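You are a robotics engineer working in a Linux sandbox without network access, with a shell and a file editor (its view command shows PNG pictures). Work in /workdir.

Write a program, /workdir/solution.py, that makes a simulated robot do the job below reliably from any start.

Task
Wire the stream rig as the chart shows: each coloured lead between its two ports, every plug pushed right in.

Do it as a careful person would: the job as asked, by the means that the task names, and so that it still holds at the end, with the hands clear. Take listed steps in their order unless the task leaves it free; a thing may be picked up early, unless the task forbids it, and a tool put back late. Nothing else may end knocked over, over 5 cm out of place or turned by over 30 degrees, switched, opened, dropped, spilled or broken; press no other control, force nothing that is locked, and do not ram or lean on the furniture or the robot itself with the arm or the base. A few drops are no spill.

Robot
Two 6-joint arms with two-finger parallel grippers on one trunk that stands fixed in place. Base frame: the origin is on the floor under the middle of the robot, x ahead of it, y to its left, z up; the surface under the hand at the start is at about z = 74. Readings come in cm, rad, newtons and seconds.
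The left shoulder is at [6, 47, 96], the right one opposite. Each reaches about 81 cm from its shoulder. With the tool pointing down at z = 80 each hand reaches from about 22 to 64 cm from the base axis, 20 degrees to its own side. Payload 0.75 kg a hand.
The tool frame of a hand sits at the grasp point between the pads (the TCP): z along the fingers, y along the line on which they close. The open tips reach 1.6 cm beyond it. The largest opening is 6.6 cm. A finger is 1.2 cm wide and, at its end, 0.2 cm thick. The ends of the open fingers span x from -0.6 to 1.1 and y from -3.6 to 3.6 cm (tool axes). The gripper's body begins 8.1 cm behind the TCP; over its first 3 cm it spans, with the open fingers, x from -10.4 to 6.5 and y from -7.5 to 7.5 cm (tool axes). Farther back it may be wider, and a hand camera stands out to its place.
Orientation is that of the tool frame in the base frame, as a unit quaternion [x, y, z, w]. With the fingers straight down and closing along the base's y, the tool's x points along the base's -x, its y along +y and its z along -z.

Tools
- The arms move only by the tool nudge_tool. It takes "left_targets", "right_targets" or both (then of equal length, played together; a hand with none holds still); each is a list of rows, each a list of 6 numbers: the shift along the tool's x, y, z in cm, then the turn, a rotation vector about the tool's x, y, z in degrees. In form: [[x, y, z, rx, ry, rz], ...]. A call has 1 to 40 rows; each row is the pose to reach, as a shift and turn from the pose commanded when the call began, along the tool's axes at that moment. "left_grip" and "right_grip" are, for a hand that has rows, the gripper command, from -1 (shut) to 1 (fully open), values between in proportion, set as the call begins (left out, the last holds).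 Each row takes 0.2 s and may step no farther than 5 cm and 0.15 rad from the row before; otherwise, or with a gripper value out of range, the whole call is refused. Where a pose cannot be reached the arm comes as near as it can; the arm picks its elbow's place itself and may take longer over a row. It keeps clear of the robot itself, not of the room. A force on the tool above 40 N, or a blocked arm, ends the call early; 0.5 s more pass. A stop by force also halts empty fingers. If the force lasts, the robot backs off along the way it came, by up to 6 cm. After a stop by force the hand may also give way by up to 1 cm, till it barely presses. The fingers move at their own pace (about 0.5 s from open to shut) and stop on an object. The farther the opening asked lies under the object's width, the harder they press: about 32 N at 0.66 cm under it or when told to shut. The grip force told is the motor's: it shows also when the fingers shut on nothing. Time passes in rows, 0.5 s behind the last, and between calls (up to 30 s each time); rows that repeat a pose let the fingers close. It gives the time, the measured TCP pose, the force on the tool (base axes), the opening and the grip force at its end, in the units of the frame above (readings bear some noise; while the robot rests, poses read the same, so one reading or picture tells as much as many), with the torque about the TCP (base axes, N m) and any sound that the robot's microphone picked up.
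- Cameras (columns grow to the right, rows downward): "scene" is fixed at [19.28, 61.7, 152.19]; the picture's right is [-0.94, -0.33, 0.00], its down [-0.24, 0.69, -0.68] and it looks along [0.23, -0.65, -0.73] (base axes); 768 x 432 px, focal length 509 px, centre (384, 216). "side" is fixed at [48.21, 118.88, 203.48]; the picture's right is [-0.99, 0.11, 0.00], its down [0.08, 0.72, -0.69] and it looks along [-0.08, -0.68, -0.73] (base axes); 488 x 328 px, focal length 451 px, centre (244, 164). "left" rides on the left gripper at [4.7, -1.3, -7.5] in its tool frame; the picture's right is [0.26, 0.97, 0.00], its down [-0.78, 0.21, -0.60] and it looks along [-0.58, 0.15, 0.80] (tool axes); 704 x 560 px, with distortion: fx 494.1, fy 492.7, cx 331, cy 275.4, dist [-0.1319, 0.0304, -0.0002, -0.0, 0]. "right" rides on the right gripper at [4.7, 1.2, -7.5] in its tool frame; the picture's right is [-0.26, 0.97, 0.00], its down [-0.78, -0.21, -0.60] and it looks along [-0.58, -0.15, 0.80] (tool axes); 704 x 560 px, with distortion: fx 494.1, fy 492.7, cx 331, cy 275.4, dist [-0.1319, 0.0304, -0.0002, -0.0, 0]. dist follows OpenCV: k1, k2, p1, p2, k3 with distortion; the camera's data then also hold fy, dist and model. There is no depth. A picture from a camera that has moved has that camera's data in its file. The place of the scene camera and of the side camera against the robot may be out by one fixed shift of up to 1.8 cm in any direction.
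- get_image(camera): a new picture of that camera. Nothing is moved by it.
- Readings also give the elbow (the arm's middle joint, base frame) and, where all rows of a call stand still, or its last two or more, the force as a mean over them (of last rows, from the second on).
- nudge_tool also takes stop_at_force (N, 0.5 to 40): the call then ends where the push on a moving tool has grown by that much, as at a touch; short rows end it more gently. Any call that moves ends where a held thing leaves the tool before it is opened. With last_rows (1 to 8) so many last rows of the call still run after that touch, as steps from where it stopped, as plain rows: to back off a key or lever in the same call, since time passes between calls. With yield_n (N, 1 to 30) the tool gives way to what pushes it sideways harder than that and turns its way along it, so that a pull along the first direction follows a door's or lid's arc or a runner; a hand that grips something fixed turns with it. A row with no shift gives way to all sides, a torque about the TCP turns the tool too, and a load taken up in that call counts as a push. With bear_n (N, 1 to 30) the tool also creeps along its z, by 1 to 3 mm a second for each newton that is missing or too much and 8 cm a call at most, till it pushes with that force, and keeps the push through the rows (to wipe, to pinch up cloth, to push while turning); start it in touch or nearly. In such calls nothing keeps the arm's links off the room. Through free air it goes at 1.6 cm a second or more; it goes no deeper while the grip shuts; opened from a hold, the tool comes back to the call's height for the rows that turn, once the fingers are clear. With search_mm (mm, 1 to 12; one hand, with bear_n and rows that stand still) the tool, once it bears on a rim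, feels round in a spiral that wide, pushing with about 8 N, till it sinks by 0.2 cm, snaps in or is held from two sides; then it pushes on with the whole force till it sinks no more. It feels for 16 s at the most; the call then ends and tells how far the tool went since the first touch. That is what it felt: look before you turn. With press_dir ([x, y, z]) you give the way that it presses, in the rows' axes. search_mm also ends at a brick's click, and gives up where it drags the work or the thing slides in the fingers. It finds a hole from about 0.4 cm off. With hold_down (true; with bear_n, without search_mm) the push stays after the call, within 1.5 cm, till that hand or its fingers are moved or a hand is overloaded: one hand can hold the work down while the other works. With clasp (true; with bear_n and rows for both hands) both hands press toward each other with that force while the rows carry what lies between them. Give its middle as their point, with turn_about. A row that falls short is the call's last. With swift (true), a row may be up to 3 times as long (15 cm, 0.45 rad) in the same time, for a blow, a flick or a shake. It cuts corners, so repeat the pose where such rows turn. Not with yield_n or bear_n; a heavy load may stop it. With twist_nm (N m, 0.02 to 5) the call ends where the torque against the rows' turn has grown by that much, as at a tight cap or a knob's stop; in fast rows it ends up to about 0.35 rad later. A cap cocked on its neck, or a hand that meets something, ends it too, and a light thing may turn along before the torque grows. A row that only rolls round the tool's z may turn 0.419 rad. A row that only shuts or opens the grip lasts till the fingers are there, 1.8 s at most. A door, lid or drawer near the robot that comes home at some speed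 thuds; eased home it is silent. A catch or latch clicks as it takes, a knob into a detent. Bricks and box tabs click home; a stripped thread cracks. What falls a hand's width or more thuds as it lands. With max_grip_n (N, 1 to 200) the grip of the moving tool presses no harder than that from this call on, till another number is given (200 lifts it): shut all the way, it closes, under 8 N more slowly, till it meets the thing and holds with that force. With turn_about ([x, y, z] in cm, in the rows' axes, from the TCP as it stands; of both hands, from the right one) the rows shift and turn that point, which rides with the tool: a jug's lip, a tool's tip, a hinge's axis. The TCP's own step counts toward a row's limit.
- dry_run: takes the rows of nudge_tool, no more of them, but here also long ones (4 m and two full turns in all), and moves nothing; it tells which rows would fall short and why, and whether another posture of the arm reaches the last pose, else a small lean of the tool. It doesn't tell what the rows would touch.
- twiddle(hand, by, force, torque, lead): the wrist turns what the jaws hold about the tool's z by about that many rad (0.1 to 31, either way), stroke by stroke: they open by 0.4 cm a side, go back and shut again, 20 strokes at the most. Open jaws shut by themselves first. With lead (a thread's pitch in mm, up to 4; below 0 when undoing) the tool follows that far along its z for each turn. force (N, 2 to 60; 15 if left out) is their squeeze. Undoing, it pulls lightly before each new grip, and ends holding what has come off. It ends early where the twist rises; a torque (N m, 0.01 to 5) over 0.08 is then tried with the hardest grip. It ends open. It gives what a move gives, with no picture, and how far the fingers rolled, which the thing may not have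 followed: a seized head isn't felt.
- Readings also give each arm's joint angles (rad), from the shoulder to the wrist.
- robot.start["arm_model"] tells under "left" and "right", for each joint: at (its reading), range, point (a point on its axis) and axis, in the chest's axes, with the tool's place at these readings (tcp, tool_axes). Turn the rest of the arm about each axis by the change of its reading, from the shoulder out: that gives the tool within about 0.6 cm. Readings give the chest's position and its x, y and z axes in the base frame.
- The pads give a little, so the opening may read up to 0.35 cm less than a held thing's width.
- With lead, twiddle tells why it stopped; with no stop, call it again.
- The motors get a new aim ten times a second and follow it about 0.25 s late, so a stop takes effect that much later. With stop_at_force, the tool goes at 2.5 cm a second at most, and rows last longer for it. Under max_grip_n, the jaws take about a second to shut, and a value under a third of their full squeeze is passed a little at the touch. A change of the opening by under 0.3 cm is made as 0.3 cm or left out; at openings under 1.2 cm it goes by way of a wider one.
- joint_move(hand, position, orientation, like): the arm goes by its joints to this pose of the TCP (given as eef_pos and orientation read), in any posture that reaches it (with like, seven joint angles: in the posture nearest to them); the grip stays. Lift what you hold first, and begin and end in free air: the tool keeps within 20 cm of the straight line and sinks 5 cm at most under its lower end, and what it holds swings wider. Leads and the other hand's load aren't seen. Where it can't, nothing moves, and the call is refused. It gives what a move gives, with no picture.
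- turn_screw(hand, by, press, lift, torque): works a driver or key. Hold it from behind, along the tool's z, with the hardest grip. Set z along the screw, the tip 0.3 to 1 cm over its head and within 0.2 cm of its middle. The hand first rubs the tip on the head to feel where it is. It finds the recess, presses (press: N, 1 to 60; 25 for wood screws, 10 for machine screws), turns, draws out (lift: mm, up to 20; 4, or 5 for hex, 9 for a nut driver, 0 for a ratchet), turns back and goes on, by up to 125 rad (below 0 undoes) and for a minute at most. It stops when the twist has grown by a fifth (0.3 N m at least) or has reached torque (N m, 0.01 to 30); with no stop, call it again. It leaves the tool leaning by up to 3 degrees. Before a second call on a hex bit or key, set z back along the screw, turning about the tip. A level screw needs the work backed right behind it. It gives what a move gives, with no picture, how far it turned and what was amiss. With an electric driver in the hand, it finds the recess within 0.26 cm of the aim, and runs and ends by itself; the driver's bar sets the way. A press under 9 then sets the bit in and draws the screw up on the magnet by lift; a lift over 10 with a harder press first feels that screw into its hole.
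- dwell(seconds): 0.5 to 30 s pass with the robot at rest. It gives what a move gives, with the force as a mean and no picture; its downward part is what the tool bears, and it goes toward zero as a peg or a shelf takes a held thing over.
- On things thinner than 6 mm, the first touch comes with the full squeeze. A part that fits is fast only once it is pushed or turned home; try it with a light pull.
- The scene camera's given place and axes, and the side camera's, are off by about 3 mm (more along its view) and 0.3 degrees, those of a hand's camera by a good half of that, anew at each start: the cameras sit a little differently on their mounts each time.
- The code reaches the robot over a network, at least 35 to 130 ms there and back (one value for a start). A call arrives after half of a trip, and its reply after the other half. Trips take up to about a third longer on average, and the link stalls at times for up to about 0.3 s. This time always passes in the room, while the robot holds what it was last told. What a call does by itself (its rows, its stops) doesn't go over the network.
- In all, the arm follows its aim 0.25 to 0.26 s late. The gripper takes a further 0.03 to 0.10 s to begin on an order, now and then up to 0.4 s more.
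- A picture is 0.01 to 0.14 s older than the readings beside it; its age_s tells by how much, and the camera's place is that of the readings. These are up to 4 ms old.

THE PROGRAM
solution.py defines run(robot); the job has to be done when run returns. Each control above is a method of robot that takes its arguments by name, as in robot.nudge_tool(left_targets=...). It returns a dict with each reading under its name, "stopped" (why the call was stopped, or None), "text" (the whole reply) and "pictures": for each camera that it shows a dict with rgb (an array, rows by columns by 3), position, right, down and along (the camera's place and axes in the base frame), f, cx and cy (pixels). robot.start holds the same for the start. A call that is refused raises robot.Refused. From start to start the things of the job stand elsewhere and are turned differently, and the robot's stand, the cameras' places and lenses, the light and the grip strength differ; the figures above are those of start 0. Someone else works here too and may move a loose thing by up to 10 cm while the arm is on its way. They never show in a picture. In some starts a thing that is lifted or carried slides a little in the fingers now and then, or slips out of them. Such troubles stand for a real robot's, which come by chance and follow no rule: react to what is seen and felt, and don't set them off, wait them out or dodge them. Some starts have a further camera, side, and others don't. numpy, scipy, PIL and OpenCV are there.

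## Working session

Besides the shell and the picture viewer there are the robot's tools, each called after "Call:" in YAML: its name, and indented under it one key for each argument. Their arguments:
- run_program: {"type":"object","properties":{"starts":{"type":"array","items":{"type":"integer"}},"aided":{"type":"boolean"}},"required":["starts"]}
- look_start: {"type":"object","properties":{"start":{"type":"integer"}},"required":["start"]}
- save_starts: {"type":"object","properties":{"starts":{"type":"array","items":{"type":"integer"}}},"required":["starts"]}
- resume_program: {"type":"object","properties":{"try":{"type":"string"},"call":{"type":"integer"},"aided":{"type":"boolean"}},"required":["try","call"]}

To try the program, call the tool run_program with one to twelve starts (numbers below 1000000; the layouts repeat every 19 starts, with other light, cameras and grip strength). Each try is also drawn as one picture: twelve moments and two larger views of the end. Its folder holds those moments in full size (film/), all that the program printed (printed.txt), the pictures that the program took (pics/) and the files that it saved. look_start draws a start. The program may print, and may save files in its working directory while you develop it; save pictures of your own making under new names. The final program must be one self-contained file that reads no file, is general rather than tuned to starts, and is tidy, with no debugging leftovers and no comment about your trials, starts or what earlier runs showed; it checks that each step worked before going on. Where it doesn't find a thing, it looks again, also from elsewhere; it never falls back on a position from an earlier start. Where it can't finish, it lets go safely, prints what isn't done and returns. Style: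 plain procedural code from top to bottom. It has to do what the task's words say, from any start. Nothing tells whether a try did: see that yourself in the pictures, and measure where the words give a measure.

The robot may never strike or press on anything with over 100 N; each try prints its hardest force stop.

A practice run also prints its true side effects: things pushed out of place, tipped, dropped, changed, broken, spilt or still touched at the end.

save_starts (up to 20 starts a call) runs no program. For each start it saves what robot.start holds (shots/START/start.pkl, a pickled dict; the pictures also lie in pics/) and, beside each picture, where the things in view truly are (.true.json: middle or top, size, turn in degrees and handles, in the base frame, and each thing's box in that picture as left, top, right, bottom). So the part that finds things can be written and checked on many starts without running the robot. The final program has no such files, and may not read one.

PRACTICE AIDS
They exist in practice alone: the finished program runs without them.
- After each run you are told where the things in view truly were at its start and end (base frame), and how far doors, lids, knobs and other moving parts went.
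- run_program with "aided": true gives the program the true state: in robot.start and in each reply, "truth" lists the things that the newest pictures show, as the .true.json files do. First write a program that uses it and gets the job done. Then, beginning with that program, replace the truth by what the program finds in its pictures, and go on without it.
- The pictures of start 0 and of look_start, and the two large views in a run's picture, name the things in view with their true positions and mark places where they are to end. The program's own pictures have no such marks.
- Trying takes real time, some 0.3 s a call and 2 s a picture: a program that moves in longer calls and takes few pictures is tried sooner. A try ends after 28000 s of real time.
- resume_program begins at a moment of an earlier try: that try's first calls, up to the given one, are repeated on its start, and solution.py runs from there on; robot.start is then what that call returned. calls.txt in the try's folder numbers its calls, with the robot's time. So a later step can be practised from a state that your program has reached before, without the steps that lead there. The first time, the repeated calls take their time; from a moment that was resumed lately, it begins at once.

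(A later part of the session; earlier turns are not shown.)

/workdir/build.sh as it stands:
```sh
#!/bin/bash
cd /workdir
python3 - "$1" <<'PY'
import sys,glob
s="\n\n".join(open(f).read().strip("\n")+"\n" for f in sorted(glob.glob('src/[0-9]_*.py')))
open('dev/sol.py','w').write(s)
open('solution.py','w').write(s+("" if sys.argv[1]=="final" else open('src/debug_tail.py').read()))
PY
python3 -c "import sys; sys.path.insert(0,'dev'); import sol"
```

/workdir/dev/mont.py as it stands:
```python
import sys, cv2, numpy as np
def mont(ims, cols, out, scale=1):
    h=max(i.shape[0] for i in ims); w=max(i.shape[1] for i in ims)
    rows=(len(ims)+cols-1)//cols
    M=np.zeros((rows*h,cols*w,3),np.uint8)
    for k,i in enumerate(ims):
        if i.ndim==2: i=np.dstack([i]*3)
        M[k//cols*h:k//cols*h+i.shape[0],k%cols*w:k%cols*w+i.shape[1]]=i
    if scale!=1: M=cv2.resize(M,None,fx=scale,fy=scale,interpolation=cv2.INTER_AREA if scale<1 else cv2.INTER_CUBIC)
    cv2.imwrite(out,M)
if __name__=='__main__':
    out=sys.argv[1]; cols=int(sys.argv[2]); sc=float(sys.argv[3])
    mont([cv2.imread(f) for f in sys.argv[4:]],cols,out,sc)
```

```bash
cd /workdir; sed -n 1,330p src/6_job.py
```

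```text
CHART_SCALE = 0.531
CARRY_Z = 11.0
HOME, SNUG = 0.15, 0.1
PINCH = 2.4
STEPS = 80


def read_chart(views):
    """The colour of the lead at each port, from the row of plug marks on the chart; None if it can't be made out."""
    z, y = np.meshgrid(np.arange(14, 40, 0.1), np.arange(-40, 40, 0.1), indexing="ij")
    wall = np.dstack([np.full(z.shape, WALL_X), y, z])
    totals, counts = np.zeros((len(HUES), *z.shape)), np.zeros(z.shape)
    for view in views:
        _, across, up = np.moveaxis(plane_points(view["camera"], 0, WALL_X), 2, 0)
        view = tint(view, (abs(across) < 18) & (up > 12) & (up < 26))
        pixels = project(view["camera"], wall)
        seen = sample(view["free"], pixels) > 0.99
        totals += [sample(view[colour], pixels) * seen for colour in HUES]
        counts += seen
    covers = np.array([cv2.blur(total / np.maximum(counts, 1), (5, 15)) for total in totals])
    ink, unseen = covers.max(0), cv2.blur(np.float32(counts == 0), (5, 15))
    marks = np.int32(np.round([10 * CHART_SCALE * port["y"] for port in PORTS]))
    gaps = (marks[1:] + marks[:-1]) // 2
    score = np.mean([np.roll(ink, -k, 1) for k in marks], 0) - np.mean([np.roll(ink + unseen, -k, 1) for k in gaps], 0)
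    row, column = np.unravel_index(score[:, 200:-200].argmax(), score[:, 200:-200].shape)
    found = covers[:, row, column + 200 + marks]
    wiring = [list(HUES)[k] for k in found.argmax(0)]
    pairs = [[port["kind"] for port, lead in zip(PORTS, wiring) if lead == colour] for colour in set(wiring)]
    clear = (found.max(0) - np.sort(found, 0)[-2]).min() > 0.3
    return wiring if clear and all(len(kinds) == 2 and kinds[0] == kinds[1] for kinds in pairs) else None


def first_reachable(job, hand, poses):
    return next((pose for pose in poses if np.isfinite(strain(job, hand, pose, 6.6))), None)


def view_from(job, hand, x, y, z, tilt):
    """A picture from about this place, or from the nearest one that the hand can reach."""
    pose = first_reachable(job, hand, (frame(attitude(np.radians(tilt + more), -0.25 * SIDE[hand]), [x, y + SIDE[hand] * aside, z])
                                       for aside in range(0, 40, 3) for more in (0, 10, -10)))
    if pose is None:
        raise Amiss(f"the {hand} hand can't get to its lookout")
    take_turn(job, hand)
    travel(job, hand, pose, 6.6)
    return look(job, hand)


def find_bearings(job):
    """Finds the rig, learns each arm's errors and reads the chart."""
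    for hand in HANDS:
        look(job, hand)
    walls = []
    for attempt in range(3):
        for hand in HANDS:
            side = SIDE[hand]
            for x, y, z, tilt in ((-18, 12, 29, 0), (-15, 5, 14, 35), (-18, 30, 29, 0)):
                view_from(job, hand, x - 2 * attempt, side * (y + 3 * attempt), z, tilt)
            walls.append(view_from(job, hand, -15 + 2 * attempt, side * (8 + 3 * attempt), 36 - 3 * attempt, 52))
        wiring = read_chart(walls) or read_chart(walls[-2:])
        if wiring and all(sum(sighting[0] == hand for sighting in job.sightings) >= 3 for hand in HANDS):
            job.wiring = wiring
            return
    raise Amiss("the rig or its chart can't be made out")


def ports_of(job, colour):
    return [port for port, lead in enumerate(job.wiring) if lead == colour]


def seated(job, port):
    return {"colour": job.wiring[port], "kind": PORTS[port]["kind"], "pose": seat(port, job.gaps.get(port, 0)), "port": port}


def hold(kind, tilt, lift=0.2):
    """The hand's pose in the plug's frame: the pads on the body's sides, their lowest corner a little above its underside."""
    sine, cosine, size = np.sin(tilt), np.cos(tilt), PLUGS[kind]
    z = lift - size["tall"] / 2 + 1.6 * cosine + max(0.76 * sine, -0.26 * sine)
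    depth = (z - 0.25 * sine - 0.1) / cosine
    return frame(attitude(tilt), [0.25 * cosine - depth * sine - size["long"] / 2 - 0.2, 0, z])


def upright(plug):
    """The plug's pose without its roll, and no lower than the table."""
    yaw, pitch, _ = Rotation.from_matrix(plug["pose"][:3, :3]).as_euler("ZYX")
    position = plug["pose"][:3, 3] + [0, 0, max(0, PLUGS[plug["kind"]]["tall"] / 2 - middle(plug)[2])]
    return frame(Rotation.from_euler("ZY", [yaw, pitch]).as_matrix(), position)


def lookout(grasp):
    return raised(grasp @ frame(position=[1.0, 0, -7.0]), 8.0)


def beneath(job, points):
    """Whether any of these points would meet a plug that is in its port if it went straight up or down."""
    x, y, _ = points[points[:, 2] < PORT_Z + 1].T
    sizes = [(PLUGS[PORTS[port]["kind"]], PORTS[port]["y"]) for port in job.gaps]
    return any(((x > -size["long"] - BOOT - 0.2) & (abs(y - at) < size["wide"] / 2 + 0.15)).any() for size, at in sizes)


def choose_grip(job, plug, target, hands=HANDS):
    """The cheapest hand and tilt with which the plug can be both taken and brought to the target pose."""
    kind, best = plug["kind"], (np.inf, None, None)
    wide = PLUGS[kind]["wide"]
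    for hand in hands:
        for tilt in np.radians([15, 10, 20, 25, 30, 35, 40, 45, 0, -10]):
            grasp, end = upright(plug) @ hold(kind, tilt), target @ hold(kind, tilt)
            barred = cramped(job, grasp) or middle(plug)[2] < PORT_Z - 1 and beneath(job, apply(grasp, hand_points(wide + 1.2)))
            cost = np.inf if barred else 3 * abs(tilt - np.radians(17))
            for pose, opening in ((end, wide), (grasp, wide + 1.4), (lookout(grasp), 6.6), (raised(grasp, CARRY_Z), wide),
                                  (raised(frame(position=[-3, 0, 0]) @ end, CARRY_Z), wide)):
                cost += strain(job, hand, pose, opening) if cost < best[0] else 0
            if cost < best[0]:
                best = (cost, hand, tilt)
    return best


def gap_at(job, view, port, outs):
    """How far the plug stands out of its port in this picture; None if no plug is seen there."""
    near = np.linalg.norm(view["camera"][:3, 3] - seat(port)[:3, 3]) < 30
    spread = np.diag([0.6, 0.06, 0.04, 0.02, 0.02, 0.02]) ** 2
    fits = [fit_plug(view, job.wiring[port], PORTS[port]["kind"], seat(port, out), spread, (14, 8, 5, 4) if near else (5, 4)) for out in outs]
    fit = max(fits, key=lambda fit: fit["match"])
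    return -fit["pose"][0, 3] if fit["match"] > 0.55 and fit["seen"] > 0.4 else None


def inspect(job, port):
    """Looks closely at a port and notes how far its plug stands out, or that none is in it; likewise for the ports beside it."""
    plug = seated(job, port)
    _, hand, tilt = choose_grip(job, plug, plug["pose"])
    if hand is None:
        raise Amiss(f"{PORTS[port]['name']} is out of reach")
    take_turn(job, hand)
    job.checked.discard(port)
    for aside in (0, 3):
        travel(job, hand, frame(position=[0, aside * SIDE[hand], aside]) @ lookout(seat(port) @ hold(plug["kind"], tilt)), 6.6)
        view = tint(look(job, hand))
        for other in [port] + [other for other in job.gaps if 0 < abs(PORTS[other]["y"] - PORTS[port]["y"]) < 5]:
            gap = gap_at(job, view, other, np.arange(0, PLUGS[PORTS[other]["kind"]]["tip"], 0.5))
            if gap is not None and (other == port or gap < HOME):
                job.gaps[other] = gap
                job.checked.add(other)
        if port in job.checked:
            return view
    job.gaps.pop(port, None)
    return view


def without_seated(job, view):
    return view | {"clear": view["clear"] & ~np.any([silhouette(view, seated(job, port), 1.2) for port in job.gaps], 0)}


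def note_plugs(job, views):
    """Brings the loose plugs up to date; those not seen stay where they were, with little worth. Gives the colours that lack one."""
    views, lacking = [without_seated(job, view) for view in views], []
    for colour in sorted(set(job.wiring)):
        ports = [port for port in ports_of(job, colour) if port not in job.gaps]
        fits = [fit for view in views for fit in find_plugs(view, colour, PORTS[ports[0]]["kind"])] if ports else []
        for fit in fits:
            fit["worth"] -= 0.25 * sum(blank == colour and np.linalg.norm(middle(fit) - spot) < 2 for blank, spot in job.blanks)
        known = [plug | {"worth": min(plug["worth"], 0.62)} for plug in job.loose.get(colour, [])]
        job.loose[colour] = best_plugs(fits + known, len(ports))
        lacking += [colour] * (len(job.loose[colour]) < len(ports))
    return lacking


def search(job, colour):
    """Looks for this lead's plugs: in its ports, then over the table from nearer by, and from other places each time."""
    job.searches += 1
    for port in set(ports_of(job, colour)) - set(job.gaps):
        if colour not in note_plugs(job, [inspect(job, port)]):
            return
    near = np.mean([middle(plug)[1] for plug in job.loose[colour]] or [PORTS[port]["y"] for port in ports_of(job, colour)])
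    x, aside, z, tilt = ((-22, 4, 24, 0), (-15, 0, 22, 10), (-20, -5, 16, 25))[job.searches % 3]
    for y in sorted(np.array([32, 11, -11, -32]) + aside, key=lambda y: abs(y - near)):
        view = view_from(job, "left" if y + rig_pose(job)[1, 3] > 0 else "right", x, y, z, tilt)
        if colour not in note_plugs(job, [tint(view)]):
            return


def survey(job):
    """Looks down on the table with both hands: are the seated plugs still in, and how do the leads lie? Leaves out leads not found."""
    for hand in HANDS:
        park(job, hand)
    views = [tint(look(job, hand)) for hand in HANDS]
    for port in set(job.gaps) - job.checked:
        gap = gap_at(job, views[PORTS[port]["y"] < 0], port, [job.gaps[port]])
        if gap is None or gap > 0.45:
            inspect(job, port)
    lacking = note_plugs(job, views)
    if lacking:
        search(job, lacking[job.searches // 3 % len(lacking)])
    covers, seen = map_table(views)
    plugs = []
    for colour, found in job.loose.items():
        home = {port: rooted(views, seated(job, port)) for port in ports_of(job, colour) if port in job.gaps}
        loose = [rooted(views, plug) for plug in found]
        if len(home) + len(loose) == 1:
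            loose.append(lost_mate(covers, seen, *home.values(), *loose))
        if home or loose:
            loose.sort(key=lambda plug: middle(plug)[1])
            plugs += [home.get(port) or loose.pop() | {"port": port} for port in ports_of(job, colour)]
    return describe_table(covers, seen, plugs)


def crowding(table, colour):
    """How much of the table round each cell is taken by the other leads."""
    return cv2.blur(np.float32(np.max([cover for other, cover in table.covers.items() if other != colour], 0)), (17, 17))


def resting_place(job, table, plug, place):
    """A pose for the plug near this place (x, y, yaw) on the table: in reach, and as free of other leads as can be."""
    steps = np.array([(x, y, -share * place[2]) for x in (0, -1.5, 1.5, -3, -5) for y in (0, -1, 1, -2, 2) for share in (0, 0.4, 0.8)])
    costs = 3 * crowding(table, plug["colour"])[cell_of(place + steps)] + abs(steps) @ [0.08, 0.12, 0.8]
    best = (np.inf, None)
    for k in np.argsort(costs)[:50]:
        there = plug | {"pose": lying(plug["kind"], *place + steps[k])}
        if costs[k] < best[0]:
            cost = costs[k] + 0.3 * choose_grip(job, plug, there["pose"])[0] + 0.1 * min(choose_grip(job, there, seat(plug["port"]))[0], 20)
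            best = min(best, (cost, there["pose"]), key=lambda option: option[0])
    return best[1]


def find_again(job, plug, hand, tilt):
    """Goes over the plug; gives it as it is seen from there, and the picture."""
    take_turn(job, hand)
    colour, spot = plug["colour"], middle(plug)
    travel(job, hand, lookout(upright(plug) @ hold(plug["kind"], tilt)), 6.6)
    view = without_seated(job, tint(look(job, hand)))
    fits = find_plugs(view, colour, plug["kind"]) + [fit_lying(view, colour, plug["kind"], *spot[:2], heading(plug["pose"]))]
    for fit in fits:
        fit["worth"] += 0.15 * (np.linalg.norm(middle(fit) - spot) < 0.6 and np.linalg.norm(tail(fit) - tail(plug)) < 0.8 and fit["worth"] < 0.5)
    found = best_plugs([fit for fit in fits if np.linalg.norm(middle(fit) - spot) < 2.5], 1)
    job.loose[colour] = [other for other in job.loose[colour] if np.linalg.norm(middle(other) - spot) > 1] + found
    if not found:
        job.blanks.append((colour, spot))
        raise Amiss(f"the {colour} plug is not where it was seen")
    return plug | found[0], view


def finger_room(view, plug):
    """How far the left and the right finger may stand off the plug's sides without landing on something else."""
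    reaches = np.arange(0.3, 1.7, 0.1)
    zone = finger_zone(plug, reaches)
    taken = sample(obstacles(view, plug, HUES), project(view["camera"], zone)).reshape(zone.shape[:3]).max(2) > 0.5
    return np.clip(np.where(taken.any(1), reaches[taken.argmax(1)], 2) / 2 - 0.1, 0.45, 0.7)


def overlay(view, plug):
    """If other leads lie over the plug: where shut fingers get in under them (else None), and how far to draw it back before lifting it."""
    size, bore = PLUGS[plug["kind"]], HOLES[plug["kind"]][0] / 2
    ahead, across = np.meshgrid(np.arange(-4, 6, 0.1), np.arange(-4, 4.01, 0.1), indexing="ij")
    points = apply(upright(plug), np.dstack([ahead - size["long"] / 2, across, np.full(ahead.shape, size["tall"] / 2 + 0.2)]))
    others = obstacles(view, plug, set(HUES) - {plug["colour"]})
    taken = (sample(others, project(view["camera"], points)) > 0.5) & ((ahead < size["long"] / 2 - 0.5) | (abs(across) > bore + 0.2))
    end, over = size["long"] / 2 + size["tip"], taken & (abs(across) < size["wide"] / 2 + 0.3)
    distance = np.hypot(1.3 * ahead, across) + 9 * cv2.dilate(np.uint8(taken), np.ones((17, 11), np.uint8))
    entry = np.array([ahead.flat[distance.argmin()], across.flat[distance.argmin()], 0]) if (over & (abs(ahead) < 0.9)).sum() > 10 else None
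    over &= (ahead > -0.9) & (ahead < end)
    crossed = min((over & (across > 0.1)).sum(), (over & (across < -0.1)).sum()) > 3
    return entry, end + 0.7 - max(0, ahead[over].min()) if crossed else 0


def descend(job, hand, grasp):
    """Lowers the hand to the grasp, without forcing it where it lands on something; gives the distance that is left."""
    left = settle(job, hand, grasp, 0.2, 1, 1.2)
    return settle(job, hand, grasp, 0.2, 1, 1.2) if 0.2 < left < 1 else left


def take_hold(job, hand, plug, tilt, room, entry=None, lift=0.2):
    """Grips the plug by the sides of its body; with an entry, the fingers come down there shut and part what lies on the plug.
    A finger that lands on a neighbour sweeps it aside."""
    colour, size = plug["colour"], PLUGS[plug["kind"]]
    grasp = upright(plug) @ frame(position=[0, (room[0] - room[1]) / 2, 0]) @ hold(plug["kind"], tilt, lift)
    if entry is None:
        settle(job, hand, raised(grasp, grasp[2, 3] + 2.0), 0.2, opening=size["wide"] + sum(room))
    else:
        above = raised(grasp, grasp[2, 3] + size["tall"] + 0.15 - lift)
        beside = frame(position=upright(plug)[:3, :3] @ entry) @ above
        go(job, hand, raised(beside, beside[2, 3] + 3.5), opening=0)
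        for pose in (beside, above):
            settle(job, hand, pose, 0.15, 2, 1.2)
        grip(job, hand, size["wide"] + sum(room))
    left = descend(job, hand, grasp)
    if left > 0.6:
        grip(job, hand, size["wide"] + sum(room) + 2.6)
        go(job, hand, raised(grasp, grasp[2, 3] + 2.2), 1.2)
        settle(job, hand, raised(grasp, grasp[2, 3] + 2.0), 0.2, 2, opening=size["wide"] + sum(room))
        left = descend(job, hand, grasp)
    if left > 0.6 or not -0.3 < grip(job, hand, 0) - size["wide"] < 0.1:
        let_go(job, hand, size["wide"])
        raise Amiss(f"the {colour} plug was not gripped properly")
    held = inverse(tool_pose(job, hand)) @ upright(plug)
    job.held = plug | {"hand": hand, "pose": frame(attitude(np.arctan2(held[2, 0], -held[0, 0])).T, held[:3, 3] * [1, 0, 1])}


def let_go(job, hand, wide):
    grip(job, hand, wide + 1.1)
    job.held = None
    go(job, hand, shifted(tool_pose(job, hand), np.r_[-0.5, 0, 3, 0, 0, 0]), 1.5)


def carrying(job, pose):
    """The hand's pose at which the held plug has this pose."""
    return pose @ inverse(job.held["pose"])


def see_held(job):
    """A picture of the plug in the fingers. Gives its true pose and the correction from true poses to the arm's reckoning."""
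    hand, colour, kind, held = (job.held[key] for key in ("hand", "colour", "kind", "pose"))
    if job.reading[f"{hand}_width"] < PLUGS[kind]["wide"] - 0.5:
        raise Amiss(f"the {colour} plug slipped out")
    view = tint(look(job, hand))
    tool = view["camera"] @ inverse(mount(job, hand))
    axes = np.kron(np.eye(2), (tool @ held)[:3, :3])
    spread = axes @ np.diag([0.5, 0.2, 0.3, 0.015, 0.06, 0.012]) ** 2 @ axes.T
    fits = [fit_plug(view, colour, kind, tool @ held, spread, (20, 10, 5, 4))]
    if fits[0]["match"] < 0.8:
        fits += [fit_plug(view, colour, kind, tool @ held @ frame(turn([0, pitch, 0]), [x, 0, -1.5 * pitch]), spread, (20, 10, 5, 4))
                 for x in (-0.7, 0, 0.7) for pitch in (-0.25, 0, 0.25)]
    best = max(fits, key=lambda fit: fit["match"])
    if best["match"] < 0.55:
        raise Amiss(f"the {colour} plug can't be made out in the fingers")
    job.held["pose"] = inverse(tool) @ best["pose"]
    return best["pose"], tool_pose(job, hand) @ inverse(tool)


def tip_of(job, trim):
    """Where the held plug's tip is, from its port's mouth."""
    pose = inverse(trim) @ tool_pose(job, job.held["hand"]) @ job.held["pose"]
    return apply(pose, [PLUGS[job.held["kind"]]["tip"], 0, 0]) - seat(job.held["port"])[:3, 3]
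```

```bash
cd /workdir; sed -n 331,660p src/6_job.py
```

```text
def before_port(job, distance):
    """The hand's pose with the plug's tip this far from its port, on a slant along which no joint has to turn back."""
    slant = 0.12 * max(0, distance - 0.6)
    pose = seat(job.held["port"], PLUGS[job.held["kind"]]["tip"] + distance)
    return carrying(job, shifted(pose, np.r_[0, -SIDE[job.held["hand"]] * slant, slant, 0, 0, 0]))


def line_up(job, aim):
    """Creeps up to the port and sets the tip into its mouth; gives the correction of poses and the joints' lag."""
    hand = job.held["hand"]
    go(job, hand, before_port(job, 3.2), 1.5)
    senses = np.sign(angles_for(job, hand, before_port(job, 0)) - angles_for(job, hand, before_port(job, 2)))
    lag = creep(job, hand, before_port(job, 1.9), senses * PLAY, senses, 1.0)
    lag = creep(job, hand, before_port(job, 1.3), lag, senses, 0.6)
    trim = frame(position=aim) @ see_held(job)[1]
    if not np.isfinite(strain(job, hand, carrying(job, seat(job.held["port"])), PLUGS[job.held["kind"]]["wide"] - 0.3, 0.05)):
        raise Amiss(f"the {job.held['colour']} plug sits badly in the fingers")
    for distance, gain in ((0.8, 0.5), (0.35, 0.5), (-0.3, 0)):
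        lag = creep(job, hand, trim @ before_port(job, distance), lag, senses, gain)
    return trim, lag


def shove(job, trim, lag):
    """Pushes the held plug straight in, harder as long as it stands still; True if it was heard to snap home."""
    hand, tip = job.held["hand"], PLUGS[job.held["kind"]]["tip"]
    force, depth = 3, tip_of(job, trim)[0]
    for _ in range(14):
        if "snap" in job.reading["text"] or force > (12 if depth < 0.3 else 29):
            break
        goal = trim @ before_port(job, -min(tip, max(depth, 0) + 0.6))
        press(job, hand, goal, job.held["pose"][:3, 3], force, lag)
        before, depth = depth, tip_of(job, trim)[0]
        force = force + 5 if depth - before < 0.2 else max(3, force - 2)
    return "snap" in job.reading["text"]


def plug_in(job, entered):
    """Pushes the held plug home, lining it up anew as often as it sticks, and lets go of it; True if it was heard to snap."""
    hand, port, size = job.held["hand"], job.held["port"], PLUGS[job.held["kind"]]
    aim, jams = np.zeros(3), 0
    for _ in range(8):
        trim, lag = (see_held(job)[1], job.lag[hand]) if entered else line_up(job, aim)
        snapped = shove(job, trim, lag)
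        pose = seat(port) if snapped else see_held(job)[0]
        go(job, hand, tool_pose(job, hand), 0.7)
        if pose[0, 3] > -HOME:
            job.gaps[port] = 0
            let_go(job, hand, size["wide"])
            return snapped
        miss = apply(pose, [size["tip"], 0, 0]) - seat(port)[:3, 3]
        jams += miss[0] > 0.45
        entered = miss[0] > 0.45 and not entered
        if not entered:
            aim = np.clip(aim - 0.5 * miss * [0, 1, 1], -0.25, 0.25)
            go(job, hand, shifted(tool_pose(job, hand), np.r_[-miss[0] - 1.2, 0, 0, 0, 0, 0]), 1.0)
            if jams > 3 or jams > 1 and miss[0] > size["tip"] - 0.6:
                break
    raise Amiss(f"the {job.held['colour']} plug did not go into {PORTS[port]['name']}")


def put_down(job, place=None):
    """Lays the held plug on the table, at the given place or else under the hand and clear of the rig."""
    plug, hand = job.held, job.held["hand"]
    if job.reading[f"{hand}_width"] > 0.5:
        now = tool_pose(job, hand) @ plug["pose"]
        place = lying(plug["kind"], min(now[0, 3] - 1.5, -9), now[1, 3], heading(now)) if place is None else place
        goal = carrying(job, place)
        swing(job, hand, raised(goal, tool_pose(job, hand)[2, 3]))
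        settle(job, hand, raised(goal, goal[2, 3] + 0.15), 0.3, 2, 1.5)
        job.loose[plug["colour"]].append(plug | {"pose": place, "worth": 0.62})
    let_go(job, hand, PLUGS[plug["kind"]]["wide"])


def choose_pinch(job, table, colour, line, stations, route_from):
    """The cheapest hand and route for pinching a cable at one of these points of its line, given with their costs."""
    others = np.max([cover for other, cover in table.covers.items() if other != colour], 0)
    options, best = [], (np.inf, None, None)
    for k, extra in stations:
        zone = apply(lying("JACK", *line[k], course(line, k)), np.mgrid[-2.4:-0.7:0.2, -1.6:1.7:0.2, :1].reshape(3, -1).T)
        extra += 12 * others[cell_of(zone)].mean() + 3 * (1 - table.covers[colour][cell_of(line[k])]) + 20 * max(0, TABLE_EDGE + 0.5 - line[k, 0])
        options += [(extra + 1.5 * abs(tilt), k, tilt, yaw) for tilt in np.radians([0, 15, 30, 42, -15, -25]) for yaw in (0, np.pi)]
    for extra, k, tilt, yaw in sorted(options):
        route = route_from(k, lying("JACK", *line[k], course(line, k) + yaw) @ hold("JACK", tilt, 0))
        for hand in HANDS:
            cost = np.inf if cramped(job, route[0]) or any(beneath(job, apply(pose, hand_points(PINCH))) for pose in route) else extra
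            for pose in route:
                cost += strain(job, hand, pose, PINCH) / 2 if cost < best[0] else 0
            if cost < best[0]:
                best = (cost, hand, route)
    return best


def take_cable(job, colour, hand, route):
    """Sets the fingertips on the table either side of a cable, pinches it and takes it along the route; back, if the way is barred."""
    take_turn(job, hand)
    job.checked.clear()
    travel(job, hand, raised(route[0], route[0][2, 3] + 3), PINCH)
    settle(job, hand, raised(route[0], route[0][2, 3] + 0.6), 0.35, 2, 1.2)
    nudge(job, hand, [[0.0] * 6] * 8, bear_n=2, press_dir=(-route[0][2, :3]).tolist())
    passed = [raised(route[0], route[0][2, 3] + 1)]
    try:
        if not 0.15 < grip(job, hand, 0) < 0.55:
            passed = []
            raise Amiss(f"the {colour} cable was not pinched properly")
        job.loose[colour] = []
        for pose in route[1:]:
            swing(job, hand, pose, 2.0)
            passed.append(pose)
    except Amiss:
        for pose in passed[::-1] if job.reading[f"{hand}_width"] > 0.15 else []:
            swing(job, hand, pose, 2.0)
        raise
    finally:
        let_go(job, hand, 0.7)


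def carry_route(line, k, grasp, y):
    """From a grasp at this point of a lead: up over its plugs, across to y, and down backward so that the plugs come to face the rig."""
    half = len(line) // 2
    ahead, hang = line[[half - 60, half + 60]].mean(0) - line[half], CELL * max(k, len(line) - k) - 1.7
    across, held = course(line, half, 20), frame(position=[*-line[k], 0]) @ grasp
    axis = wrapped(across + np.copysign(np.pi / 2, ahead @ [-np.sin(across), np.cos(across)]))
    up = [frame(turn([0, lean, 0]), [*np.minimum(line[k] + share * ahead, [-13, np.inf]), z])
          for share, z, lean in ((0.2, 7, 0), (0.7, 15, -0.2), (1.2, hang + 5, -0.4))]
    down = [frame(turn([0, lean, 0]) @ turn([0, 0, -axis]), [APEX_X + way, y, z])
            for way, z, lean in ((13, hang + 5, -0.4), (hang - 1, hang + 1, -0.4), (hang - 7, hang - 3.5, -0.2), (5, 9, 0), (0, 1, 0))]
    return [grasp] + [pose @ held for pose in up + down]


def carry(job, table, colour, y):
    """Lifts a whole lead by its middle and lays it down at y, or as far toward there as one hand can take it.
    A lead whose middle can't be pinched is first drawn farther onto the table by a plug."""
    line, half = table.lines[colour], len(table.lines[colour]) // 2
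    job.carries[colour] += 1
    job.misses[colour] += 1
    stations = [(k, abs(k - half) / 4) for k in range(half - 15, half + 16, 3)]
    for share in (1, 0.8, 0.6, 0.4) if job.misses[colour] % 3 else ():
        goal = line[half, 1] + share * (y - line[half, 1])
        _, hand, route = choose_pinch(job, table, colour, line, stations, lambda k, grasp: carry_route(line, k, grasp, goal))
        if hand:
            take_cable(job, colour, hand, route)
            for key in colour, *ports_of(job, colour):
                job.misses[key] = 0
            return
    plug = min((plug for plug in table.plugs if plug["colour"] == colour and "lost" not in plug),
               key=lambda plug: middle(plug)[0] + 5 * job.misses[plug["port"]])
    pull = 4 + 1.5 * max(0, nearest_pinch(job) - line[half, 0])
    handle(job, table, plug, np.array([min(middle(plug)[0] + pull, -6), middle(plug)[1], 0.5 * heading(plug["pose"])]))


def tug(job, table, plug):
    """Draws a plug that can't be taken as it lies into the open, or back onto the table, by its cable."""
    colour, x = plug["colour"], middle(plug)[0]
    shift, lift = (-6, 1) if x > -14 else (4, 1) if x > TABLE_EDGE + 2 else (12, 12)
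    line = table.lines[colour][::1 if plug["port"] == ports_of(job, colour)[0] else -1]

    def route_from(k, grasp):
        held, spin = frame(position=[*-line[k], 0]) @ grasp, turn([0, 0, np.clip(-wrapped(course(line, k) + np.pi), -1, 1)])
        there = [max(line[k, 0] + shift, APEX_X) if shift < 0 else min(line[k, 0] + shift, -10), line[k, 1]]
        return [grasp, raised(grasp, grasp[2, 3] + lift), frame(spin, [*there, lift]) @ held, frame(spin, [*there, 1]) @ held]
    _, hand, route = choose_pinch(job, table, colour, line, [(k, k / 20) for k in range(40, len(line) - 50, 5)], route_from)
    if hand is None:
        raise Amiss(f"the {colour} lead is out of reach")
    take_cable(job, colour, hand, route)


def move_plug(job, plug, place=None, height=CARRY_Z):
    """Takes a loose plug at this height to the given pose on the table, or else into its port."""
    colour, port, size = plug["colour"], plug["port"], PLUGS[plug["kind"]]
    target, lift = seat(port) if place is None else place, 0.6 if job.misses[port] % 3 else 0.2
    plug, view = find_again(job, plug, *choose_grip(job, plug, target)[1:])
    job.misses[port] += 1
    _, hand, tilt = choose_grip(job, plug, target, [view["hand"]])
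    if hand is None:
        raise Amiss(f"the {colour} plug is out of reach")
    entry, back = overlay(view, plug)
    while back < 6 and beneath(job, apply(upright(plug), np.mgrid[-size["long"]:size["tip"] + 0.4:0.3, -0.8:0.9:0.8, :1].reshape(3, -1).T - [back, 0, 0])):
        back += 0.5
    job.checked.clear()
    take_hold(job, hand, plug, tilt, finger_room(view, plug) if entry is None else (0.7, 0.7), entry, lift)
    job.offers[port] += place is None
    job.misses[port] = 2 if place is None and job.offers[port] % 2 == 0 else 0
    job.loose[colour] = [other for other in job.loose[colour] if np.linalg.norm(middle(other) - middle(plug)) > 1]
    if back:
        go(job, hand, frame(position=upright(plug)[:3, :3] @ [-back, 0, 0.1]) @ tool_pose(job, hand), 1.5)
    go(job, hand, raised(tool_pose(job, hand), height), 2.0)
    if place is not None:
        return put_down(job, place)
    swing(job, hand, raised(before_port(job, 4), height))
    if not plug_in(job, False):
        job.silent.add(port)
    job.misses[port] = job.offers[port] = 0
    inspect(job, port)


def handle(job, table, plug, spot=None):
    """Takes a loose plug to its port or to about this spot (x, y, yaw); one that is hard to take is first laid better, or tugged."""
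    port = plug["port"]
    awkward, y, home = job.misses[port] % 3, middle(plug)[1], PORTS[port]["y"]
    if spot is None and (awkward or choose_grip(job, plug, seat(port))[1] is None):
        spot = np.array([LAID_X, np.median([y + np.clip(home - y, -3, 3), home, -rig_pose(job)[1, 3]]), 0.5 * heading(plug["pose"])])
    place = None if spot is None else resting_place(job, table, plug, spot)
    if "lost" in plug or spot is not None and place is None or awkward == 2 or abs(plug["pose"][2, 2]) < 0.5 and not awkward:
        job.misses[port] += 1
        tug(job, table, plug)
    else:
        move_plug(job, plug, place)


def rescue(job, table):
    """Brings back a plug that hangs over the table's edge; False if there is none."""
    for number, plug in enumerate(table.plugs):
        x, y, _ = middle(plug)
        if "lost" in plug and (x < TABLE_EDGE or abs(y) > TABLE_END) and job.rescues[plug["colour"]] < 9:
            job.rescues[plug["colour"]] += 1
            if table.plugs[number ^ 1]["port"] in job.gaps or job.rescues[plug["colour"]] % 4 == 0:
                tug(job, table, plug)
            else:
                carry(job, table, plug["colour"], np.clip(middle(table.plugs[number ^ 1])[1], -30, 30))
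            return True
    return False


def unhook(job, table):
    """Undoes a crossing between leads that are wound round each other; False if there is none that can be undone."""
    for _, number, spot in unhookings(job, table)[:40] if job.unhooked.total() < 12 else ():
        plug = table.plugs[number]
        place = lying(plug["kind"], *spot)
        if choose_grip(job, plug, place)[1]:
            job.unhooked[plug["port"]] += 1
            move_plug(job, plug, place, 8.0 if job.gaps else 5.5)
            return True
    return False


def ajar(job):
    """The ports whose plugs need another push: they stand out, did not snap, or at the very end are not quite snug."""
    return [port for port, gap in job.gaps.items()
            if port in job.silent or gap > (SNUG if len(job.gaps) == len(PORTS) and port not in job.pushed else HOME)]


def push_again(job, port):
    """Takes hold of a plug that is in its port and pushes it home."""
    inspect(job, port)
    if port in ajar(job):
        job.silent.discard(port)
        job.pushed |= {port} if len(job.gaps) == len(PORTS) else set()
        plug = seated(job, port)
        _, hand, tilt = choose_grip(job, plug, seat(port))
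        if hand is None:
            raise Amiss(f"{PORTS[port]['name']} is out of reach")
        take_turn(job, hand)
        travel(job, hand, lookout(plug["pose"] @ hold(plug["kind"], tilt)))
        take_hold(job, hand, plug, tilt, (0.55, 0.55))
        del job.gaps[port]
        job.checked.clear()
        plug_in(job, True)
        inspect(job, port)


def next_step(job):
    """Does whatever comes next; True once every plug has been seen to be home."""
    unchecked = sorted(set(job.gaps) - job.checked)
    if job.wiring is None:
        find_bearings(job)
    elif ajar(job):
        push_again(job, ajar(job)[0])
    elif len(job.gaps) < len(PORTS):
        table = survey(job)
        for plug, y in [] if rescue(job, table) or unhook(job, table) else plan(job, table)[:1]:
            if y is None:
                handle(job, table, plug)
            else:
                carry(job, table, plug["colour"], y)
    elif unchecked:
        inspect(job, unchecked[unchecked[1:2] == [unchecked[0] + 1]])
    else:
        return True


def recover(job):
    """Lays down what is held, or else just lets go of it."""
    if job.held:
        hand = job.held["hand"]
        try:
            put_down(job)
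        except Amiss:
            grip(job, hand, 3.2)
            job.held = None


def withdraw(job):
    """Takes both hands up and clear of the work."""
    for hand in HANDS:
        try:
            park(job, hand)
        except Amiss as trouble:
            print(f"The {hand} hand could not be parked: {trouble}.")


def run(robot):
    job = SimpleNamespace(robot=robot, reading=robot.start, arms={hand: load_arm(robot.start, hand) for hand in HANDS},
                          lag={hand: np.zeros(6) for hand in HANDS}, errors=np.zeros(28), doubt=np.diag(PRIOR ** 2), sightings=[],
                          wiring=None, gaps={}, checked=set(), loose={}, blanks=[], held=None, misses=Counter(), carries=Counter(),
                          unhooked=Counter(), offers=Counter(), rescues=Counter(), silent=set(), pushed=set(), searches=0)
    done, last_trouble = False, None
    for _ in range(STEPS):
        try:
            done = next_step(job)
        except Exception as trouble:
            last_trouble = trouble
            recover(job)
        if done:
            break
    withdraw(job)
    if done:
        print("Every plug was seen to be home in its port.")
    else:
        print("Not done:", ", ".join(port["name"] for k, port in enumerate(PORTS) if job.gaps.get(k, 1) > HOME) or "the last check",
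              f"(last trouble: {last_trouble}).")
```

```bash
cd /workdir; ./build.sh dbg; cd dev; cat rl.py | head -40; cat ins.py; python3 ins.py 031_start28 140 180 | cut -c1-220
```

```text
import sys,pickle,glob; sys.path.insert(0,'/workdir/dev')
from sol import *
from mont import mont
np.set_printoptions(precision=2,suppress=True,linewidth=200)
def rundir(tag): return sorted(glob.glob('/workdir/runs/*'+tag))[-1]
def load(tag): return pickle.load(open(rundir(tag)+'/log.pkl','rb'))
def view_of(e):
    pic=dict(e['pic'],rgb=cv2.imdecode(e['png'],1)); v=develop(pic,e['hand'],e['width']); v['camera']=e['camera']; return v
def bgr(v): return np.uint8(255*np.clip(v['rgb'][...,::-1]/255,0,1)**.7).copy()
def draw(v,kind,pose,im,col=(0,255,255)):
    pts,n=outline(PARTS[kind],inverse(pose)@v['camera'])
    for p in project(v['camera'],apply(pose,pts)): cv2.circle(im,tuple(np.int32(np.clip(p,-999,1999)*16)),14,col,-1,cv2.LINE_AA,4)
    return im
def ypr(p): return np.degrees(Rotation.from_matrix(p[:3,:3]).as_euler('ZYX'))
if __name__=='__main__':
    L=load(sys.argv[1]); cols=int(sys.argv[2]); sc=float(sys.argv[3]); crop=sys.argv[4]; ims=[]
    for k in sys.argv[5:]:
        e=L[int(k)]; v=view_of(e); im=bgr(v)
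        for kind,pose,m in e['fits']: draw(v,kind,pose,im)
        if crop!='-':
            a,b,c,d=map(int,crop.split(',')); im=im[b:d,a:c].copy()
        cv2.putText(im,k+' '+e['tag'].replace('/look/study','').split('/')[-1],(3,int(16/sc)),0,.5/sc,(0,255,255),max(1,int(1/sc+.4))); ims.append(im)
    mont(ims,cols,'/workdir/view/a.png',sc)
import sys,re,glob
f=sorted(glob.glob('/workdir/runs/*'+sys.argv[1]))[-1]+'/trace.txt'; a,b=float(sys.argv[2]),float(sys.argv[3]); t=0
pat=sys.argv[4] if len(sys.argv)>4 else '.'
for l in open(f):
    m=re.match(r'\s+([\d.]+) ',l) or re.match(r'== (\d+)s',l)
    if m: t=float(m.group(1))
    if a<=t<=b and not l.startswith('   loose') and re.search(pat,l): print(re.sub(r' +',' ',l.rstrip()).replace('connect/','').replace('[ ','[')[:190])
 140.1 r move_plug/take_hold/grip [-4.18 -8.09 2.09] [-27. 0. 16.] F [-5. -5. 3.] w 1.39
 141.3 r move_plug/go [-4.22 -8.26 4.88] [-27. -0. 16.] F [0. 1. -4.] w 1.39 | tip [-1.89 -19.42 -0.53] [-26.6 -0.4 -0. ]
 put -6.1,-11.5,-19
 142.2 r put_down/swing/go [-6.2 -11.29 5.01] [-19. 0. 15.] F [6. 6. -4.] w 1.39 | tip [-3.76 -22.14 -0.43] [-19.4 0. 0.4]
 143.4 r put_down/settle/go [-6.29 -11.45 2.35] [-19. 0. 16.] F [0. 1. 5.] w 1.39 | tip [-3.83 -22.29 -3.06] [-19.1 -0.6 0.2]
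 144.3 r put_down/let_go/grip [-6.44 -11.61 2.04] [-19. -0. 15.] F [-3. -3. 2.] w 2.58 | tip [-4. -22.47 -3.38] [-19.2 -0.2 -0.3]
 145.5 r put_down/let_go/go [-6.86 -11.46 4.97] [-19. -0. 15.] F [5. 5. -5.] w 2.58
 146.5 r park/travel/go [-6.98 -11.5 9.55] [-19. 0. 16.] F [-0. 0. -5.] w 2.58
 149.2 r travel/swing/go [-13.11 -19.91 42.32] [-78. 9. -36.] F [-0. 1. -4.] w 6.6
 pic 15 l survey/look marks 51 True [0.01 -0.03 -0.01]
 pic 16 r survey/look marks 52 True [-0. 0.06 -0. ]
 plan #2 | un K<P
== 149s UNHOOK Yl(-6.2,-11.4,-24;0.99)
 154.3 r travel/swing/go [-9.52 -10. 8.14] [-23. -1. 14.] F [-4. -4. 1.] w 6.6
 pic 17 r move_plug/find_again/look marks 53 True [-0.03 -0. 0.04]
 again Yl(-6.1,-11.5,-25;0.99) z 0.69 [-25. -0. -1.]
 take right 15 [0.7 2.12] 0.2
 155.7 r take_hold/settle/go [-6.32 -11.88 4.14] [-26. 1. 15.] F [-2. -1. 1.] w 4.28
 156.5 r take_hold/settle/go [-6.57 -11.86 3.86] [-25. 0. 16.] F [3. 2. 1.] w 4.28
 157.2 r take_hold/settle/go [-6.7 -12.05 3.94] [-25. -0. 16.] F [4. 4. -5.] w 4.28
 158.4 r descend/settle/go [-6.44 -12.08 3.11] [-25. 0. 16.] F [-7. -4. 22.] w 4.35
 159.3 r move_plug/take_hold/grip [-6.24 -11.53 3.21] [-24. 2. 16.] F [-2. -0. 18.] w 6.51
 160.3 r move_plug/take_hold/go [-7.07 -12.76 3.04] [-26. -1. 15.] F [5. 4. -4.] w 6.54
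 161.5 r take_hold/settle/go [-6.78 -12.19 3.77] [-25. -0. 15.] F [0. 1. -5.] w 4.35
 162.3 r take_hold/settle/go [-6.55 -12.06 3.96] [-25. 0. 16.] F [7. 6. -4.] w 4.35
 163.4 r descend/settle/go [-6.58 -11.56 3.15] [-24. 1. 16.] F [-3. -0. 20.] w 4.35
 164.4 r take_hold/let_go/grip [-6.87 -11.77 2.49] [-24. -0. 16.] F [-4. -1. 16.] w 2.69
 165.6 r take_hold/let_go/go [-7.24 -12.09 4.96] [-25. -0. 15.] F [5. 4. -5.] w 2.64
!! AMISS the yellow plug was not gripped properly
 166.6 r park/travel/go [-7.25 -12. 9.54] [-25. -0. 15.] F [1. 0. -4.] w 2.64
 169.4 r travel/swing/go [-13.38 -19.98 42.17] [-78. 9. -36.] F [1. 0. -3.] w 6.6
 pic 18 l survey/look marks 50 True [-0.03 -0.03 0. ]
 pic 19 r survey/look marks 51 True [-0.01 0.06 -0.01]
 plan #3 | un K<P Y<P
== 169s UNHOOK Kl(-3.9,12.4,21;0.62)
 175.6 r travel/swing/go [-8.92 10.51 7.42] [21. -1. 30.] F [-4. -8. 2.] w 6.6
 pic 20 r move_plug/find_again/look marks 33 True [0.12 0.04 0.11]
 again Kl(-3.8,12.4,21;0.92) z 0.58 [21. -0. -1.]
 take right 30 [0.7 0.7] 0.2
 177.3 r take_hold/settle/go [-4.35 12.24 4.02] [21. -0. 30.] F [-6. -9. 1.] w 3.5
 178.5 r descend/settle/go [-4.35 12.67 2.96] [22. 0. 31.] F [-1. 2. 8.] w 3.54
 179.6 r move_plug/take_hold/grip [-4.83 13.09 2.92] [23. -0. 31.] F [-5. -6. 11.] w 6.05
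```

```bash
cd /workdir/dev; python3 rl.py 031_start28 2 0.8 - 17 18 19 20; ls ../runs/031_start28 ../runs/031_start28/film; cat exp8.py
```

```text
../runs/031_start28:
calls.txt
film
film.png
log.pkl
pics
printed.txt
solution.py
tables.pkl
trace.txt

../runs/031_start28/film:
00_0s.png
01_20s.png
02_37s.png
03_54s.png
04_73s.png
05_91s.png
06_115s.png
07_136s.png
08_163s.png
09_196s.png
10_230s.png
11_273s.png

def _main(robot):
    job = SimpleNamespace(robot=robot, reading=robot.start, arms={hand: load_arm(robot.start, hand) for hand in HANDS},
                          lag={hand: np.zeros(6) for hand in HANDS}, errors=np.zeros(28), doubt=np.diag(PRIOR ** 2), sightings=[],
                          wiring=None, gaps={}, checked=set(), loose={}, blanks=[], held=None, misses=Counter(), carries=Counter(), unhooked=Counter(),
                          offers=Counter(), rescues=Counter(), silent=set(), pushed=set(), searches=0)
    find_bearings(job); plain = finger_room
    table = survey(job)
    rng = np.random.default_rng(int(job.errors[1] * 100) % 1000)
    for colour, line in table.lines.items():
        half = len(line) // 2
        for tilt in rng.permutation([0, 15, 30, 42, -15, -25]):
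            opts = [(h, g) for h in HANDS for yaw in (0, np.pi) for g in [lying("JACK", *line[half], course(line, half) + yaw) @ hold("JACK", np.radians(tilt), 0)]
                    if not cramped(job, g) and all(np.isfinite(strain(job, h, raised(g, z), PINCH)) for z in (0, 5, 9.5))]
            if opts: break
        else: continue
        rows = []
        for pose in (raised(opts[0][1], 9.5), opts[0][1]):
            h = opts[0][0]; q = posture(job, h, pose)[0] - job.errors[part(h)][:6]
            mv = inverse(forward(job.arms[h], angles_of(job, h))[0]) @ forward(job.arms[h], q)[0]
            rows.append(np.r_[mv[:3, 3], np.degrees(Rotation.from_matrix(mv[:3, :3]).as_rotvec())].tolist())
        try: _t("!! dry", robot.dry_run(**{h + "_targets": rows})["text"].replace("\n", " "))
        except Exception as e: _t("!! dry", repr(e))
        _t(f"== {job.reading['clock']:.0f}s carry {colour} %.0f,%.0f>0" % tuple(line[half]))
        try: take_cable(job, colour, opts[0][0], [opts[0][1], raised(opts[0][1], 2.6)])
        except Amiss: pass
    for colour in ("yellow", "black", "red"):
        for stage in range(2):
            try:
                table = survey(job)
                a, b = [p for p in table.plugs if p["colour"] == colour]
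                yaw = heading(b["pose"]); off = PLUGS[a["kind"]]["wide"] + 0.12 if stage == 0 else 5
                globals()["finger_room"] = (lambda v, p: np.array([0.7, 0.45 + np.linalg.norm(middle(a) - middle(b)) - PLUGS[a["kind"]]["wide"]])) if stage else plain
                move_plug(job, a, lying(a["kind"], *(middle(b)[:2] + off * np.array([-np.sin(yaw), np.cos(yaw)])), yaw), 5)
            except Amiss:
                recover(job)
    survey(job)
```

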